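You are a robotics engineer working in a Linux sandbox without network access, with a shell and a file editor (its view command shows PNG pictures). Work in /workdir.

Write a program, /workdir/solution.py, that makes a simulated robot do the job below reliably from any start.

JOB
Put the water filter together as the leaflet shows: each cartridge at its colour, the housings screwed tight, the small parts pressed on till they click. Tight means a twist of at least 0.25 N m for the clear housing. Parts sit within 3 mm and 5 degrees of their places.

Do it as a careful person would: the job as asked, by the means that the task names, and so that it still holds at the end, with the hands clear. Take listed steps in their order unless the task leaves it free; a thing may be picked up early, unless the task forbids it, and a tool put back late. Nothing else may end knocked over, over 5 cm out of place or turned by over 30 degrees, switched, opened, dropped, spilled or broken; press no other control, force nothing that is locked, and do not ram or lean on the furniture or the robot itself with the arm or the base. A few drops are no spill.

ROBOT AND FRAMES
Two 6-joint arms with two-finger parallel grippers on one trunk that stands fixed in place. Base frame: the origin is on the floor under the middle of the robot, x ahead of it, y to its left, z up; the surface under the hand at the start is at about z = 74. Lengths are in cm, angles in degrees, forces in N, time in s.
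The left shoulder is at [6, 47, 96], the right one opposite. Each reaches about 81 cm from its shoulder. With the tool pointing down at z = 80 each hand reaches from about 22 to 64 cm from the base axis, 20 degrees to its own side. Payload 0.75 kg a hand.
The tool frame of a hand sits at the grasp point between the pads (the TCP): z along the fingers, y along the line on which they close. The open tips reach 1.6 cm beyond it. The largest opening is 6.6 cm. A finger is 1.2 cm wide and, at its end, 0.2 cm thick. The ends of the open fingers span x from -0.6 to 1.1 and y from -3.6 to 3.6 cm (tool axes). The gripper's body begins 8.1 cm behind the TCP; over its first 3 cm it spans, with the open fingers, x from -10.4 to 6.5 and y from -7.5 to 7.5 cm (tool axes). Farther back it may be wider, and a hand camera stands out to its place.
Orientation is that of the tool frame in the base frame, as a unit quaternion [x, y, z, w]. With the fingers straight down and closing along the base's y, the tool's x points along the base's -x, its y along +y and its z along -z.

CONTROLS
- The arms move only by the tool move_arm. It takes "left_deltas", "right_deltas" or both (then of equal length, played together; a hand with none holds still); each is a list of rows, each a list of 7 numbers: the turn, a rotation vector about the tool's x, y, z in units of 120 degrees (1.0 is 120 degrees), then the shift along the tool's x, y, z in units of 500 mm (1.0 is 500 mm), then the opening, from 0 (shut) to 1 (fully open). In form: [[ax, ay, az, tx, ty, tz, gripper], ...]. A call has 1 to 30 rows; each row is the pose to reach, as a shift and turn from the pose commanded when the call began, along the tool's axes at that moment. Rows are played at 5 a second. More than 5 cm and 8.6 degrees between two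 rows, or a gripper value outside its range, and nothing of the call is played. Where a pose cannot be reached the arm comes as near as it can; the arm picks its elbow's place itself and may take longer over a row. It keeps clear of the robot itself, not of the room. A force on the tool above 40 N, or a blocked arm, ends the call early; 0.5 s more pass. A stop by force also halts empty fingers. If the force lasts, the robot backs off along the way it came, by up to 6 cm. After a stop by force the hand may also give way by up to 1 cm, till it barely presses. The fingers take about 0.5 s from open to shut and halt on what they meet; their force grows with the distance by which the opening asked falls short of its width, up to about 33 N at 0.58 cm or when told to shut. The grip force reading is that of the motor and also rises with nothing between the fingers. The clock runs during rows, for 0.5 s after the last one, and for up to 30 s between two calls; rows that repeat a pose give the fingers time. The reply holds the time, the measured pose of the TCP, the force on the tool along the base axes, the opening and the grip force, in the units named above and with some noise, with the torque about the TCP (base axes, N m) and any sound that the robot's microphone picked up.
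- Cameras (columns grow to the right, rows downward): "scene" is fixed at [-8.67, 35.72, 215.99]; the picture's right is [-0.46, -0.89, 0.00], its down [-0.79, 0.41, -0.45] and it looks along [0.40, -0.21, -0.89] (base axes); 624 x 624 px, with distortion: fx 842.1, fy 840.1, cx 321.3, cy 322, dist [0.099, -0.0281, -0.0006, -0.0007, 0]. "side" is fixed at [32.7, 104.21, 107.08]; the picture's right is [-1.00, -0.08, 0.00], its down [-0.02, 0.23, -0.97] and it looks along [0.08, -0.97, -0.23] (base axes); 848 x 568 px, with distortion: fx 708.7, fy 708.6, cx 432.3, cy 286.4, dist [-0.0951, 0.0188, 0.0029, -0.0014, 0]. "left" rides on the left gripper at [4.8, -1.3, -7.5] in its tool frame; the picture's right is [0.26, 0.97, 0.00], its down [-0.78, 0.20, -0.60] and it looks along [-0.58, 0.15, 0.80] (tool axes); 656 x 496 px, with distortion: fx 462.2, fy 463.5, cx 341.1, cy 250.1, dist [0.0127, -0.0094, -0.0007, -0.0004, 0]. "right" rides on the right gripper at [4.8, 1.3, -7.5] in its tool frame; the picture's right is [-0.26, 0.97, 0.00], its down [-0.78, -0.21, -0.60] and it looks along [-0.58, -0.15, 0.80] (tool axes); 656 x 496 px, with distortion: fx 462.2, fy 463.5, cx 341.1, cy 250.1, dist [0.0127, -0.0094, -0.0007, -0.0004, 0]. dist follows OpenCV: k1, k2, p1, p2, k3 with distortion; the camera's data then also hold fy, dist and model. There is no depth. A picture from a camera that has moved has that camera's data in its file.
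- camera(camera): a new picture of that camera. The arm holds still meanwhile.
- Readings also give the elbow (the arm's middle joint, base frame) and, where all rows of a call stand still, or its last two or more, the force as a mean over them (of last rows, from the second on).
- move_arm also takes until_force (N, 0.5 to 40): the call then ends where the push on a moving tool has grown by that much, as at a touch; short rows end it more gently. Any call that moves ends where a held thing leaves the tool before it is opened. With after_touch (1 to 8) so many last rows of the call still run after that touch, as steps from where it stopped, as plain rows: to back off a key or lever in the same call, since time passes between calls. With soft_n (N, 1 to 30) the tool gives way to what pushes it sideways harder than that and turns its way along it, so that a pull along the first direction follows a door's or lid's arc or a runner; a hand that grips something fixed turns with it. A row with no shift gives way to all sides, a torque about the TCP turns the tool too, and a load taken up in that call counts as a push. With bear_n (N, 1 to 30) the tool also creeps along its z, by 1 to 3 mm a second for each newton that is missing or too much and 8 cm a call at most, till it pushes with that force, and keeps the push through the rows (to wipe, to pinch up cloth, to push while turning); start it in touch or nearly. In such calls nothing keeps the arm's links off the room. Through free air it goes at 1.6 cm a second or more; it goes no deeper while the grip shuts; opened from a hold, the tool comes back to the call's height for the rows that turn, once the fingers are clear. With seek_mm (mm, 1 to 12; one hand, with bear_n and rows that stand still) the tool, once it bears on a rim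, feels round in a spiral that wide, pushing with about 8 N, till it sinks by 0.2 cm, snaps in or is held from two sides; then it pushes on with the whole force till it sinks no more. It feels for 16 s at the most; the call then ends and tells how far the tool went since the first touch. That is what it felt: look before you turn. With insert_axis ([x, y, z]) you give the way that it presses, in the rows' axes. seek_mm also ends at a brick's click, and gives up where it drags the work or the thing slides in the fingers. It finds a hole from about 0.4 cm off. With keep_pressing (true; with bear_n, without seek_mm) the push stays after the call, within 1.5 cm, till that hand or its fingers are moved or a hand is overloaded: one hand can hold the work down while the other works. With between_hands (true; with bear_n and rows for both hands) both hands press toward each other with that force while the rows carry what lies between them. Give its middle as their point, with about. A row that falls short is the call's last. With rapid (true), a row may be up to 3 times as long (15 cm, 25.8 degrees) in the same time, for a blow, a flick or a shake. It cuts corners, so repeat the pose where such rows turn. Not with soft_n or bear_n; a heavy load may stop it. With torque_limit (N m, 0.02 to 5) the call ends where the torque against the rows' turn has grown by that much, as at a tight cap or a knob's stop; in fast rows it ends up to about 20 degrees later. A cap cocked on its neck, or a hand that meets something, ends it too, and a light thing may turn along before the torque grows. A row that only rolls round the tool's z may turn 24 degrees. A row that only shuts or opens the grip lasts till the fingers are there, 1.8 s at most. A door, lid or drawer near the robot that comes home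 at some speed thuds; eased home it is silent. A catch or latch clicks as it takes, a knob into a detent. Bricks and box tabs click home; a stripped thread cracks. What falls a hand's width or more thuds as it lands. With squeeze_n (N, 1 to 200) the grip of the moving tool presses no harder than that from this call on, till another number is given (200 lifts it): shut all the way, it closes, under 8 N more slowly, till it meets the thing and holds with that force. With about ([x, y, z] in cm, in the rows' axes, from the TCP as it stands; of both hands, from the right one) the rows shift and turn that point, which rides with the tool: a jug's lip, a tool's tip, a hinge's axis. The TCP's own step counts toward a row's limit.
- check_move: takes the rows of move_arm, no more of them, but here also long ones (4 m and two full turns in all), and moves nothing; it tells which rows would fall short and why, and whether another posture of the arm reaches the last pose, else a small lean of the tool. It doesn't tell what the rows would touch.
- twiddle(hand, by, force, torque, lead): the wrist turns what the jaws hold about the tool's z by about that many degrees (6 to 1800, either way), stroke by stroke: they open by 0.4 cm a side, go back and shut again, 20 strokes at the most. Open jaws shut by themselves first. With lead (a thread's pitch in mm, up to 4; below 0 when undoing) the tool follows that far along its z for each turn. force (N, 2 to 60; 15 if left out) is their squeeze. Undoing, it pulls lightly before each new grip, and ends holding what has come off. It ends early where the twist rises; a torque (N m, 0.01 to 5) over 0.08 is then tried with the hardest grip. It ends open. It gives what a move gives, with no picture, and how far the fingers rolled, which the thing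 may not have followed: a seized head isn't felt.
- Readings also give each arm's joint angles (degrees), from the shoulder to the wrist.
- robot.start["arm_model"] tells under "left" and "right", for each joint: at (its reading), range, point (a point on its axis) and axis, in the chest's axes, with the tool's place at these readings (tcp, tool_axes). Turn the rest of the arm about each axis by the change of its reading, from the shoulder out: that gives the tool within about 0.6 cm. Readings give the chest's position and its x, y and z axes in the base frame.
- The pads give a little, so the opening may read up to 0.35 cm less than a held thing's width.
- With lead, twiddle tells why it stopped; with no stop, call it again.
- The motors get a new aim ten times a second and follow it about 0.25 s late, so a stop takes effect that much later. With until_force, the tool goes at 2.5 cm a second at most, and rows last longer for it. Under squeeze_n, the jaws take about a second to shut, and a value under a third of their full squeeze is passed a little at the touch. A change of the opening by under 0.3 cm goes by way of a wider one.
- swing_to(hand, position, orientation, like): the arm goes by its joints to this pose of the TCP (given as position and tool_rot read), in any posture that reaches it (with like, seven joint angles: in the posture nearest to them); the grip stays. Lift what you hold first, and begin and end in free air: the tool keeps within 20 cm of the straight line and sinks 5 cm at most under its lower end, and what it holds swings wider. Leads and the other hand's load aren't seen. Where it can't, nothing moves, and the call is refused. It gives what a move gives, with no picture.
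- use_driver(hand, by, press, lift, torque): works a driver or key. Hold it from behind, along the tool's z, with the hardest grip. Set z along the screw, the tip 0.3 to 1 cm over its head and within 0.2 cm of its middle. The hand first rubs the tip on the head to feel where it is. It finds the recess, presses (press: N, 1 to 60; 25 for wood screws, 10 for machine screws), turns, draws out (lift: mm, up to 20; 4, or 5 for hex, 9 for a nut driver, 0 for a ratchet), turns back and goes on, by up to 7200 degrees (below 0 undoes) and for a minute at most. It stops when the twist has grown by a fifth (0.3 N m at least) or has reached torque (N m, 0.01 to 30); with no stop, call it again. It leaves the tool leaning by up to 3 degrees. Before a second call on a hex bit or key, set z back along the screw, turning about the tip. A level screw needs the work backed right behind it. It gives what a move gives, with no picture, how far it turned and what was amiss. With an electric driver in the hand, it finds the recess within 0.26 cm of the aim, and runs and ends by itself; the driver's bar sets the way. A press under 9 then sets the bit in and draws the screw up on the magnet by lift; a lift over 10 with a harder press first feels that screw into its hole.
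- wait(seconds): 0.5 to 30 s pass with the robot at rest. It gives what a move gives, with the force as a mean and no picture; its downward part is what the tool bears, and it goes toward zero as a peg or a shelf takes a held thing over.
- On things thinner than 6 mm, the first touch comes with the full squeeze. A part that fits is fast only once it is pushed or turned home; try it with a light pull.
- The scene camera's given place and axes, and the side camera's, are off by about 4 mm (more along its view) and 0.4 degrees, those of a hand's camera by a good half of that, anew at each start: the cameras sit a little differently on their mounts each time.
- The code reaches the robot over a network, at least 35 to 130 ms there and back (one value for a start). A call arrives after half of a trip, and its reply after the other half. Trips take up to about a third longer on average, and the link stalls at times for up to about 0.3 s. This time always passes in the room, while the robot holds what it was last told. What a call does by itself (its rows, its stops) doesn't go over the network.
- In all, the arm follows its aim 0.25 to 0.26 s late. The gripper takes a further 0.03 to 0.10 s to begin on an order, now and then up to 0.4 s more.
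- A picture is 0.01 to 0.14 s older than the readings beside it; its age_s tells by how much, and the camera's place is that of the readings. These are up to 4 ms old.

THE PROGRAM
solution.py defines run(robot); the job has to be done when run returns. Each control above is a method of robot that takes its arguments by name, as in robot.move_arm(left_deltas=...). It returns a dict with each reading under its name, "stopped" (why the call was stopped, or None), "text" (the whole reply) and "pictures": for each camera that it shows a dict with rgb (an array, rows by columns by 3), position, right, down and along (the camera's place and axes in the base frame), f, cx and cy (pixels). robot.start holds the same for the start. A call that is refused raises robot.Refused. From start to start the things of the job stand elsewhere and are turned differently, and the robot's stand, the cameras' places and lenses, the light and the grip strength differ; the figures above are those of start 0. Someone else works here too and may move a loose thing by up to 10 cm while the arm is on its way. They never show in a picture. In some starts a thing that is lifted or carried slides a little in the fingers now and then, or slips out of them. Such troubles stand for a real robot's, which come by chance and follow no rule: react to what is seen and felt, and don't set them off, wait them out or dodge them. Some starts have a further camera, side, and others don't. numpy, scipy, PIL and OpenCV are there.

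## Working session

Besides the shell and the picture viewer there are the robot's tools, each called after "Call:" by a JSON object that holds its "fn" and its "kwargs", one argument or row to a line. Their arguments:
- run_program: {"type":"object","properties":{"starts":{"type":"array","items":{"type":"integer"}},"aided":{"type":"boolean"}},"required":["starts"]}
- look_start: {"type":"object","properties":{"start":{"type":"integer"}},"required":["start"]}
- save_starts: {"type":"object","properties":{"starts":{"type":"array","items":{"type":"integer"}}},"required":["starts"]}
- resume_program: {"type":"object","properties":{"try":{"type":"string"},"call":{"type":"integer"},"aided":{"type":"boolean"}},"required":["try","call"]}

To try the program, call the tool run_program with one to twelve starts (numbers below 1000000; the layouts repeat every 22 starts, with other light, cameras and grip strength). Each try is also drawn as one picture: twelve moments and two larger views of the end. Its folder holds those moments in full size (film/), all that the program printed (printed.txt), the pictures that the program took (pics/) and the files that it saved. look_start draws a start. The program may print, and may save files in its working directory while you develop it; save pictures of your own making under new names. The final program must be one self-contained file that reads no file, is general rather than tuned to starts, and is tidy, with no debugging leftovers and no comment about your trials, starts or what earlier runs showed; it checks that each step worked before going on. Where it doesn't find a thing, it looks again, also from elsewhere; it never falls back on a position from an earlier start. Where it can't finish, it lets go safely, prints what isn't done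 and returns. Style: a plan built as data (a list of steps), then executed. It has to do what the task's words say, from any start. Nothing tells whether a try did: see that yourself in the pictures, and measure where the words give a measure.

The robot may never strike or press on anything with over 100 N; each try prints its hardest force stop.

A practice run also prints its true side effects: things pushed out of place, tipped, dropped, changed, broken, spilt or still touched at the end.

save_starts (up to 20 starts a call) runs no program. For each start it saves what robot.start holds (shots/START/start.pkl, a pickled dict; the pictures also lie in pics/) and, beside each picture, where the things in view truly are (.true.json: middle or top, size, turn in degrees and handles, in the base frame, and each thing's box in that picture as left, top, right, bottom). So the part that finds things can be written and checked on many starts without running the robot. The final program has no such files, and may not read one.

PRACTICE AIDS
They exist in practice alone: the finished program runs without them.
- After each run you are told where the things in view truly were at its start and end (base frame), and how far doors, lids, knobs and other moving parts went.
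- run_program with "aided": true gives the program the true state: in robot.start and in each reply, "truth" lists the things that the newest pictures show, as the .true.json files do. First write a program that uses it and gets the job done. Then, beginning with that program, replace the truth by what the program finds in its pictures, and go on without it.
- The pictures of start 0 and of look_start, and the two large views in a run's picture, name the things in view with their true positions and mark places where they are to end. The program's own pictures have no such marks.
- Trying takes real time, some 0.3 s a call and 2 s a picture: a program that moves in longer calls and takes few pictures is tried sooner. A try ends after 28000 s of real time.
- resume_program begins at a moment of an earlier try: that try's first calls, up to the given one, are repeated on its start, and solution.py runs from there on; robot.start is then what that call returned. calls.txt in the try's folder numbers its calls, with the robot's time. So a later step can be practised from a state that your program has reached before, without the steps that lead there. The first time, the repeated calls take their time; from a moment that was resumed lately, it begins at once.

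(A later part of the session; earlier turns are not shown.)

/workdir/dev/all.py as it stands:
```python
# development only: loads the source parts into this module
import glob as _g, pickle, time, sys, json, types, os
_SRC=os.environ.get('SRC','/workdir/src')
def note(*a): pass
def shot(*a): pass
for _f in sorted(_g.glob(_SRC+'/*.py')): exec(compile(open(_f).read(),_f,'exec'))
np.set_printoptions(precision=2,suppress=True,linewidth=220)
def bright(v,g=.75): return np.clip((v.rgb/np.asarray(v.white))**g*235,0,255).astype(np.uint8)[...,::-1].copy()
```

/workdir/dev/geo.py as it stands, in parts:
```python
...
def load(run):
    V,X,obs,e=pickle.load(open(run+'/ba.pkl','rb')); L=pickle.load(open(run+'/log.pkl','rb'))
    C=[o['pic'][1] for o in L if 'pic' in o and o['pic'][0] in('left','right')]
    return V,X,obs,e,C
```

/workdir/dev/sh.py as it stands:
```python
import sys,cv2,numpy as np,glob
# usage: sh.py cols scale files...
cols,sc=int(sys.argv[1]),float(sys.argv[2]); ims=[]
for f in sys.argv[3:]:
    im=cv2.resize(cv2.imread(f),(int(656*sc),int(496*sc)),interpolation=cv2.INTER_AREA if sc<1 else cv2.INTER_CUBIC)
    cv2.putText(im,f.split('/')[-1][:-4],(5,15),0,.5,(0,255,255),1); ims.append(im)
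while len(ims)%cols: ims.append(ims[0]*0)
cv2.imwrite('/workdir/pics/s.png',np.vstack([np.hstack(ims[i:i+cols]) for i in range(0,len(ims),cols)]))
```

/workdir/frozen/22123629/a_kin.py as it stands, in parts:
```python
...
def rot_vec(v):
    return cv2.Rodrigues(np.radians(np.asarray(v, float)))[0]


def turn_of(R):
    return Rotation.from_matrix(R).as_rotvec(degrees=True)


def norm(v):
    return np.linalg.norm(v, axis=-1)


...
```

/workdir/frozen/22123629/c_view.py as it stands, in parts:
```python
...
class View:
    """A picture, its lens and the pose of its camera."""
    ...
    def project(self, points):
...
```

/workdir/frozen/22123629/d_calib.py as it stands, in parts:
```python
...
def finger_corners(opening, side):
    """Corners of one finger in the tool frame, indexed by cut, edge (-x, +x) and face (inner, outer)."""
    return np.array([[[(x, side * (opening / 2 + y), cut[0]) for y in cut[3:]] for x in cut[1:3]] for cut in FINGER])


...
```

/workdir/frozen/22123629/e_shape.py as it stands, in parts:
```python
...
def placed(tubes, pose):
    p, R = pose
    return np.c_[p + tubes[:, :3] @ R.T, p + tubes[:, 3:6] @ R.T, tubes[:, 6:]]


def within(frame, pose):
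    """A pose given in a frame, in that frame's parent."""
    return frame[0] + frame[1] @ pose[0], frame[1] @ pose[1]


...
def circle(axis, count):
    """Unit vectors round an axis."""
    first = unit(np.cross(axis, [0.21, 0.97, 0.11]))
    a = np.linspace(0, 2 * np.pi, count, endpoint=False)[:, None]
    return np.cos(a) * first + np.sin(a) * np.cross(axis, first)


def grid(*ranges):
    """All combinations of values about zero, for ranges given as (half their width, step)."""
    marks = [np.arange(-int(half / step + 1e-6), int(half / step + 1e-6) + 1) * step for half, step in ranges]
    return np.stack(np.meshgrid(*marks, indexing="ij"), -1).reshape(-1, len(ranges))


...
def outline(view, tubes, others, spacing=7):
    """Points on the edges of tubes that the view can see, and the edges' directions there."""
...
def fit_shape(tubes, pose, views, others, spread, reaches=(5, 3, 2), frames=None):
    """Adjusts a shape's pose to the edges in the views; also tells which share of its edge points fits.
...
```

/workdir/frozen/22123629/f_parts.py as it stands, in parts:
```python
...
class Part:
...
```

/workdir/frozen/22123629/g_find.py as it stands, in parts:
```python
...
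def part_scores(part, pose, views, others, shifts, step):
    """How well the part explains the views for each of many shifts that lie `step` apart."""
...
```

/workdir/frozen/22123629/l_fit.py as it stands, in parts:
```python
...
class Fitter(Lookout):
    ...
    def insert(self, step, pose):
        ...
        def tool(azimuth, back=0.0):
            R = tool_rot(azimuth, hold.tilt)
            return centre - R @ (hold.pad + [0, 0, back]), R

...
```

```bash
cd /workdir; cut -c1-230 runs/024_start4/log.txt; echo; cut -c1-230 runs/024_start1/log.txt | tail -n 42
```

```text
  40 survey 0.31 0.80 [56.81 8.46 77.61] -90.67 ([1.24 -0.03 -0.19 -3.87 0.05 -2.24] [0.11 0.16 -0.31 -1.07 1.14 1.85])
  40 found red seal 0.81 ([53.33 43.73 75.61] [0.00 0.00 1.00] 0.00)
  40 found red seal 0.76 ([61.92 46.02 75.61] [0.00 0.00 1.00] 0.00)
  40 found red seal 0.54 ([70.83 48.63 75.61] [0.00 0.00 1.00] 0.00)
  40 found orange cartridge 0.78 ([64.37 33.58 74.01] [0.00 0.00 1.00] 0.00)
  40 found black cartridge 0.58 ([37.60 28.15 74.01] [0.00 0.00 1.00] 0.00)
  40 found white cartridge 0.47 ([35.50 40.40 74.01] [0.00 0.00 1.00] 0.00)
  40 found clear housing 0.75 ([66.83 -19.28 74.01] [0.00 0.00 1.00] 0.00)
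  40 found clear housing 0.71 ([46.53 -19.12 74.01] [0.00 0.00 1.00] 0.00)
  40 found clear housing 0.68 ([44.60 -4.58 74.01] [0.00 0.00 1.00] 0.00)
  40 found blue end cap 0.72 ([50.38 32.53 74.01] [0.00 0.00 1.00] 0.00)
  40 found blue end cap 0.67 ([28.33 1.72 74.01] [0.00 0.00 1.00] 0.00)
  40 found blue end cap 0.48 ([36.20 14.85 74.01] [0.00 0.00 1.00] 0.00)
  40 found yellow drain cap 0.80 ([35.15 -2.32 74.01] [0.00 0.00 1.00] 0.00)
  40 found green elbow 0.67 ([58.62 -21.57 74.01] [0.00 0.00 1.00] -130.00)
  40 found black knob 0.49 ([31.65 -31.35 74.01] [0.00 0.00 1.00] 0.00)
  40 found chrome spout 0.24 ([35.50 -12.80 74.01] [0.00 0.00 1.00] -135.00)
== checkpoint 40 t=47.8 real=59 None mem=451 cpu=9
  40 too far [0 0 0 0 0 0 0] False
  40 early ()
== checkpoint 40 t=47.8 real=60 ('seal', 'red', (5.0, 2.5), 0) mem=451 cpu=11
  40 pick red seal [61.92 46.02 75.61] left 0.19 34 270 0.17 True
  44 base [0.03 0.04 0.03] 0.04 0.66
  46 locate red seal [0.05 0.20 0.03] [0.00 -0.00 -0.00] 0.69 0.89 1.00
  50 locate red seal [-0.04 -0.02 0.06] [0.00 -0.00 -0.00] 0.72 0.77 0.89
  52 at grasp [-0.06 -0.10 -0.03] [-0.61 0.14 -0.31] [1.30 -0.30 1.90]
  53 closed 5.74 5.86 [0.03 0.02 0.11] [-0.29 0.11 -0.05]
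  55 in hand [-0.06 0.02 0.00] 0.23 free [-0.29 -0.03 0.25] [-2.07 1.63 1.39] 0.33 SLID
  55 next stop 2.60 [59.28 3.47 77.86] True
  59 in hand [0.02 -0.02 0.00] 0.34 free [0.11 0.05 -0.40] [-2.07 0.22 1.46] 0.73 SLID
  62 TROUBLE a pose is out of reach
  66 next stop 4.08 [59.28 3.47 77.86] True
  70 in hand [0.02 -0.01 -0.06] 0.63 free [-0.01 0.00 0.01] [-0.49 -0.53 0.41] 0.74 
  73 TROUBLE a pose is out of reach
  77 next stop 4.38 [59.28 3.47 77.86] True
   [78 t=117.1] stopped in row 14 (left hand): the held thing left the tool; the commanded pose is now the measured one
  78 TROUBLE the arm was stopped
  83 found red seal 0.92 ([22.20 16.95 74.01] [0.00 0.00 1.00] 0.00)
  83 pick red seal [53.33 43.73 75.61] left 0.19 34 260 0.17 True
  85 locate red seal [-0.00 0.01 0.02] [0.00 -0.00 -0.00] 0.72 0.92 1.00
  89 locate red seal [-0.05 -0.01 0.06] [0.00 0.00 0.00] 0.80 0.81 0.64
  93 at grasp [-0.16 0.02 -0.32] [0.11 0.45 -0.04] [-3.40 -1.00 1.50]
  94 closed 5.63 5.86 [-0.18 -0.01 -0.32] [0.10 0.30 -0.33]
  96 in hand [-0.01 0.02 0.05] 0.19 free [-0.33 -0.04 -0.11] [0.07 -0.23 -0.05] 0.22 
  96 next stop 0.00 [59.28 3.47 77.86] True
   [97 t=149.1] stopped in row 20 (left hand): the held thing left the tool; the commanded pose is now the measured one
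  97 TROUBLE the arm was stopped
 102 found red seal 0.24 ([58.17 2.54 77.64] [0.00 0.00 1.00] 0.00)
 102 pick red seal [58.17 2.54 77.64] left 0.19 34 350 2.00 True
 104 locate red seal [1.40 -0.02 -0.01] [0.00 0.00 -0.00] 0.34 0.36 0.64
 105     weak red seal 0.25
 105 TROUBLE something has been moved
 110 found red seal 0.24 ([58.17 2.54 77.64] [0.00 0.00 1.00] 0.00)
 110 pick red seal [58.17 2.54 77.64] left 0.19 34 350 2.00 True
 112 locate red seal [0.15 -0.47 -0.00] [0.00 0.00 0.00] 0.39 0.52 0.89
 116 locate red seal [0.02 -0.00 -0.00] [-0.00 0.00 0.00] 0.38 0.07 0.11
 120 at grasp [-0.27 0.37 -0.95] [0.09 1.05 0.43] [-3.90 5.60 5.30]
 121 closed 2.88 5.86 [-0.78 -0.56 -0.58] [0.05 0.64 -0.84]
 121 TROUBLE the fingers did not close well on the red seal
 126 pick red seal [58.35 2.07 77.63] right 0.19 48 50 8.28 True
 131 base [-0.02 -0.02 0.01] -0.10 0.74
 133 locate red seal [0.77 1.16 0.00] [-0.00 -0.00 0.00] 0.37 0.22 0.71
 134     weak red seal 0.17
 134 pick red seal [59.11 3.23 77.64] left 0.19 41 290 2.47 True
 139 base [0.02 0.00 0.04] 0.09 0.67
 141 locate red seal [-1.25 -1.59 -0.00] [0.00 0.00 -0.00] 0.29 0.19 0.86
 142 pick red seal [57.86 1.64 77.63] left 0.19 34 300 4.71 True
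 144 locate red seal [0.46 -0.71 0.00] [-0.00 -0.00 0.00] 0.34 0.55 0.64
 148 locate red seal [0.16 0.28 0.07] [-0.00 -0.00 0.00] 0.37 0.45 0.46
 152 at grasp [-0.37 0.22 -0.81] [0.40 1.31 0.68] [0.60 0.30 4.10]
 153 closed 0.45 5.86 [-1.31 -0.58 -1.37] [1.01 1.05 -1.20]
 153 TROUBLE the fingers did not close well on the red seal
 158     weak red seal 0.29
 158 found red seal 0.94 ([57.44 0.08 77.69] [0.00 0.00 1.00] 0.00)
 158 pick red seal [57.44 0.08 77.69] right 0.19 34 60 8.58 False
 161 locate red seal [-0.07 0.24 0.01] [0.00 -0.00 0.00] 0.44 0.52 0.82
 165 locate red seal [-0.01 -0.11 0.11] [0.00 0.00 0.00] 0.40 0.39 0.82
 169 at grasp [0.02 0.17 -0.12] [-0.01 -0.15 0.13] [-6.80 -4.30 1.10]
 170 closed 5.80 5.86 [0.03 0.07 -0.17] [-0.03 -0.15 -0.28]
 172 in hand [-0.07 -0.03 0.10] 0.23 free [-0.44 0.00 -0.60] [-0.77 -15.83 0.38] 0.75 SLID
 172 TROUBLE there is no place for the red seal
== end t=249.9 real=249

  44 found red seal 0.60 ([66.82 36.73 75.75] [0.00 0.00 1.00] 0.00)
  44 found orange cartridge 0.71 ([67.53 6.63 74.15] [0.00 0.00 1.00] 0.00)
  44 found black cartridge 0.81 ([64.37 22.55 74.15] [0.00 0.00 1.00] 0.00)
  44 found white cartridge 0.85 ([37.08 16.60 74.15] [0.00 0.00 1.00] 0.00)
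  44 found clear housing 0.72 ([76.10 -31.87 74.15] [0.00 0.00 1.00] 0.00)
  44 found clear housing 0.71 ([55.28 -33.28 74.15] [0.00 0.00 1.00] 0.00)
  44 found clear housing 0.46 ([33.40 -19.10 74.15] [0.00 0.00 1.00] 0.00)
  44 found blue end cap 0.72 ([49.32 21.87 74.15] [0.00 0.00 1.00] 0.00)
  44 found blue end cap 0.72 ([30.78 3.98 74.15] [0.00 0.00 1.00] 0.00)
  44 found blue end cap 0.68 ([44.27 -10.18 74.15] [0.00 0.00 1.00] 0.00)
  44 found yellow drain cap 0.77 ([47.40 -23.48 74.15] [0.00 0.00 1.00] 0.00)
  44 found green elbow 0.57 ([32.70 -5.98 74.15] [0.00 0.00 1.00] -90.00)
  44 found black knob 0.65 ([56.87 -25.23 74.15] [0.00 0.00 1.00] 0.00)
  44 found chrome spout 0.19 ([47.40 -37.65 74.15] [0.00 0.00 1.00] 150.00)
== checkpoint 44 t=54.3 real=67 None mem=491 cpu=12
  44 too far [0 0 0 0 0 0 0] False
  44 early ()
== checkpoint 44 t=54.3 real=68 ('seal', 'red', (-3.5, 2.5), 0) mem=491 cpu=13
  44 pick red seal [48.80 36.38 75.75] left 0.19 34 110 0.12 True
  48 base [-0.01 -0.08 -0.07] 0.01 0.69
  50 locate red seal [-0.10 0.16 -0.05] [0.00 0.00 -0.00] 0.83 0.87 1.00
  54 locate red seal [0.01 0.03 0.02] [0.00 0.00 0.00] 0.68 0.76 1.00
  56 at grasp [-0.07 0.01 0.12] [0.25 0.29 -0.07] [0.90 -0.30 0.60]
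  57 closed 5.76 5.86 [-0.05 -0.01 0.14] [0.31 0.19 -0.05]
  59 in hand [0.02 -0.03 -0.01] 0.26 free [-0.14 0.01 0.18] [0.44 -0.12 -0.29] 0.28 
  59 next stop 2.57 [59.31 2.33 77.89] True
  63 in hand [0.02 0.01 -0.02] 0.22 free [-0.41 -0.01 0.24] [3.29 1.48 -2.32] 0.51 SLID
  63 TROUBLE a pose is out of reach
  67 next stop 2.91 [59.31 2.33 77.89] True
  71 in hand [0.02 -0.01 -0.04] 0.52 free [0.20 0.04 -0.31] [1.24 0.29 -0.85] 0.77 SLID
  71 TROUBLE a pose is out of reach
  75 next stop 4.86 [59.31 2.33 77.89] True
  79 in hand [0.00 0.00 -0.01] 0.77 free [-0.03 0.01 0.05] [0.21 -0.33 0.17] 0.77 
  79 TROUBLE a pose is out of reach
  83 next stop 4.92 [59.31 2.33 77.89] True
  87 in hand [-0.00 0.00 -0.01] 0.76 free [0.01 -0.00 -0.03] [0.12 0.14 -0.07] 0.75 
  87 TROUBLE a pose is out of reach
  91 TROUBLE there is no place for the red seal
  95 TROUBLE there is no place for the red seal
  99 TROUBLE there is no place for the red seal
 103 TROUBLE there is no place for the red seal
== end t=148.9 real=169
```

```bash
cd /workdir; ls runs/024_start4/*.jpg | xargs -n1 basename | tr '\n' ' '; a=runs/024_start4; b=runs/024_start1; python dev/sh.py 3 0.95 $a/v0050_locate.jpg $a/v0055_held.jpg $a/v0059_held.jpg $a/v0096_held.jpg $b/v0059_held.jpg $b/v0063_held.jpg
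```

```text
v0046_locate.jpg v0050_locate.jpg v0055_held.jpg v0059_held.jpg v0070_held.jpg v0085_locate.jpg v0089_locate.jpg v0096_held.jpg v0104_locate.jpg v0112_locate.jpg v0116_locate.jpg v0133_locate.jpg v0141_locate.jpg v0144_locate.jpg v0148_locate.jpg v0161_locate.jpg v0165_locate.jpg v0172_held.jpg 
```

View /workdir/pics/s.png

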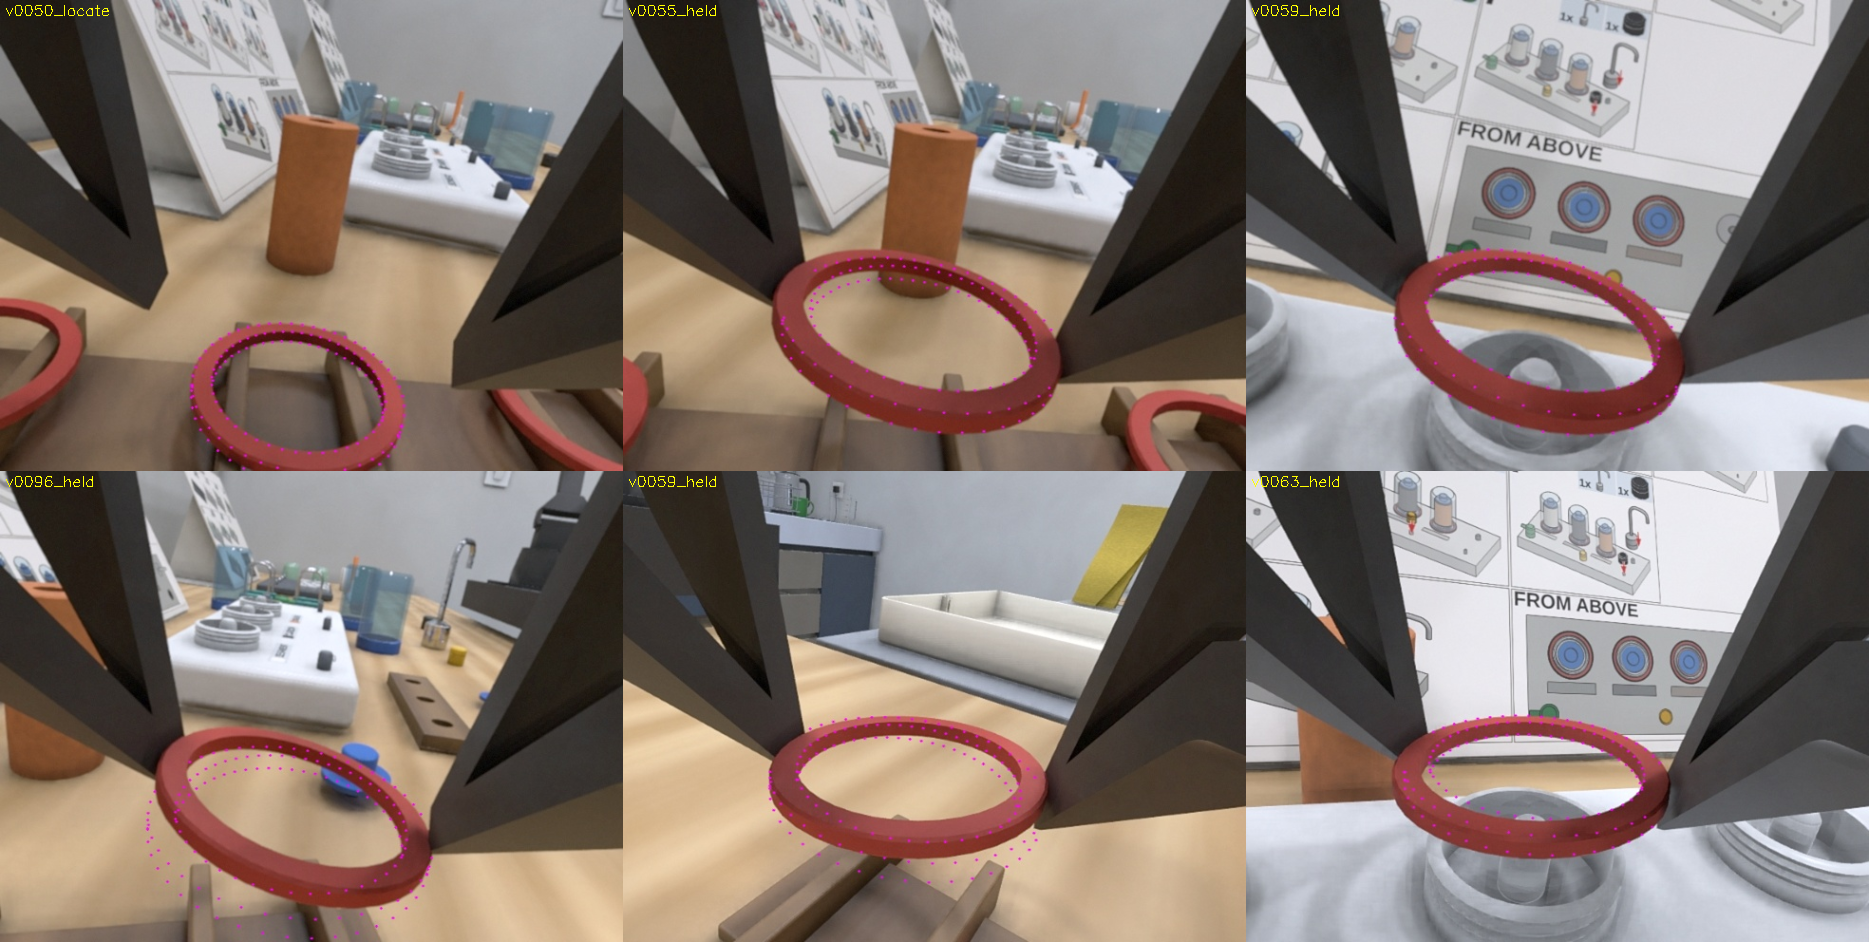

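```bash
cd /workdir/dev; export OMP_NUM_THREADS=1 OPENBLAS_NUM_THREADS=1; cat >> all.py <<'E'
def loadw(run,n):
    d=pickle.load(open(_g.glob(f'/workdir/runs/{run}*/w{n:04d}.pkl')[0],'rb')); v=View.__new__(View); v.__dict__.update(d); v.rgb=cv2.imdecode(d['png'],1)
    hid=np.zeros(v.rgb.shape[:2],np.uint8); p,R=v.tool
    for side in (-1,1):
        for a,b in itertools.pairwise(finger_corners(v.opening,side)): cv2.fillConvexPoly(hid,cv2.convexHull(v.project(p+np.linspace(a,b,5).reshape(-1,3)@R.T).round().astype(np.int32)),1)
    v.clear=1-cv2.dilate(hid,np.ones((7,7),np.uint8)).astype(np.float32); return v
def over(v,Ts,text=''):
    im=bright(v)
    for T in Ts:
        for p in v.project(outline(v,T,np.vstack(Ts),6)[0]): cv2.circle(im,tuple((p*8).round().astype(int)),8,(255,0,255),-1,cv2.LINE_AA,3)
    im=im[::-1,::-1].copy(); cv2.putText(im,text,(5,20),0,.6,(0,255,255),2); return im
def sheet(ims,cols,name='/workdir/pics/s.png'):
    ims=list(ims)
    while len(ims)%cols: ims.append(ims[0]*0)
    cv2.imwrite(name,np.vstack([np.hstack(ims[i:i+cols]) for i in range(0,len(ims),cols)]))
E
cat > /tmp/d.py <<'E'
import sys; sys.path.insert(0,'/workdir/dev')
from all import *
for s in (0,4):
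    cams,tours,sc,truth,P=pickle.load(open(f'/tmp/t_{s}.pkl','rb')); room=pickle.load(open(f'/tmp/room_{s}.pkl','rb'))
    S=np.array([p.pose[0] for p in room.parts[:3]]); k=np.min(norm((P[:,None]-S)[...,:2]),1)<4; print(np.sort(P[k][:,2]-room.floor))
part=Part('seal','red'); ims=[]
def fit_held(part,held,pad,view):
    p,R=held; shifts,found=grid((.75,.15),(0,1),(.75,.15)),[]
    rolls=(-5,0,5) if part.kind=='seal' else (0,)
    for pitch,roll in itertools.product(range(-28,29,4),rolls):
        T=rot_vec([roll,pitch,0]); pose=pad+T@(p-pad),T@R
        sc=part_scores(part,within(view.tool,pose),[view],NOTHING,shifts@view.tool[1].T,.2)
        found.append((sc.max(),(pose[0]+shifts[sc.argmax()],pose[1])))
    found.sort(key=lambda f:-f[0]); out=[]
    for s,pose in found[:4]:
        ch,share=fit_shape(part.shape,(np.zeros(3),np.eye(3)),[view],NOTHING,[.15,.15,.15,3,3,.01],(10,6,4,3,2),[within(view.tool,pose)])
        out.append((share,within(pose,ch),s))
    return out
for run,ns in (('024_start4',(55,59,70,96,172)),('024_start1',(59,63,71,87))):
    h0=None
    for n in ns:
        v=loadw(run,n); t0=time.time()
        if h0 is None or n in(96,172): h0=v.held
        out=fit_held(part,h0,np.array([.6,0,1.4]),v); sh,h,_=max(out,key=lambda o:o[0])
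        print(n,[f'{o[2]:.2f}>{o[0]:.2f}' for o in out],h[0]+h[1][:,2]*.19,turn_of(h[1]@h0[1].T),round(time.time()-t0,1),v.opening)
        ims.append(over(v,[placed(placed(part.shape,h),v.tool)],str(n)))
sheet([cv2.resize(i,None,fx=.8,fy=.8) for i in ims[:6]],3)
E
python /tmp/d.py
```

```text
[0.3  0.45 1.13]
[0.47 0.68]
55 ['0.67>0.75', '0.61>0.76', '0.55>0.70', '0.52>0.38'] [0.34 0.01 1.18] [-5.74  1.62  0.63] 0.2 5.74
59 ['0.72>0.74', '0.67>0.76', '0.60>0.40', '0.59>0.41'] [0.37 0.01 1.16] [-5.72  1.72  0.61] 0.2 5.74
70 ['0.71>0.73', '0.65>0.42', '0.61>0.38', '0.59>0.32'] [0.36 0.01 1.17] [-6.3   1.16  0.82] 0.2 5.71
96 ['0.58>0.33', '0.57>0.83', '0.50>0.30', '0.47>0.46'] [ 0.37 -0.01  1.49] [-9.07  4.62  2.94] 0.2 5.63
172 ['0.69>0.75', '0.67>0.74', '0.66>0.76', '0.63>0.75'] [0.23 0.   0.97] [ -1.8  -15.95  -1.56] 0.2 5.86
59 ['0.70>0.77', '0.66>0.80', '0.54>0.35', '0.51>0.55'] [0.36 0.02 1.13] [ 6.18  2.01 -0.94] 0.2 5.76
63 ['0.66>0.73', '0.65>0.74', '0.53>0.38', '0.50>0.61'] [0.35 0.01 1.14] [ 6.13  1.97 -0.9 ] 0.2 5.76
71 ['0.70>0.79', '0.64>0.74', '0.52>0.38', '0.52>0.47'] [0.31 0.02 1.22] [ 6.21  1.53 -0.75] 0.2 5.76
87 ['0.70>0.77', '0.65>0.75', '0.54>0.36', '0.53>0.30'] [0.31 0.02 1.2 ] [ 6.3  1.6 -0.8] 0.2 5.76
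```

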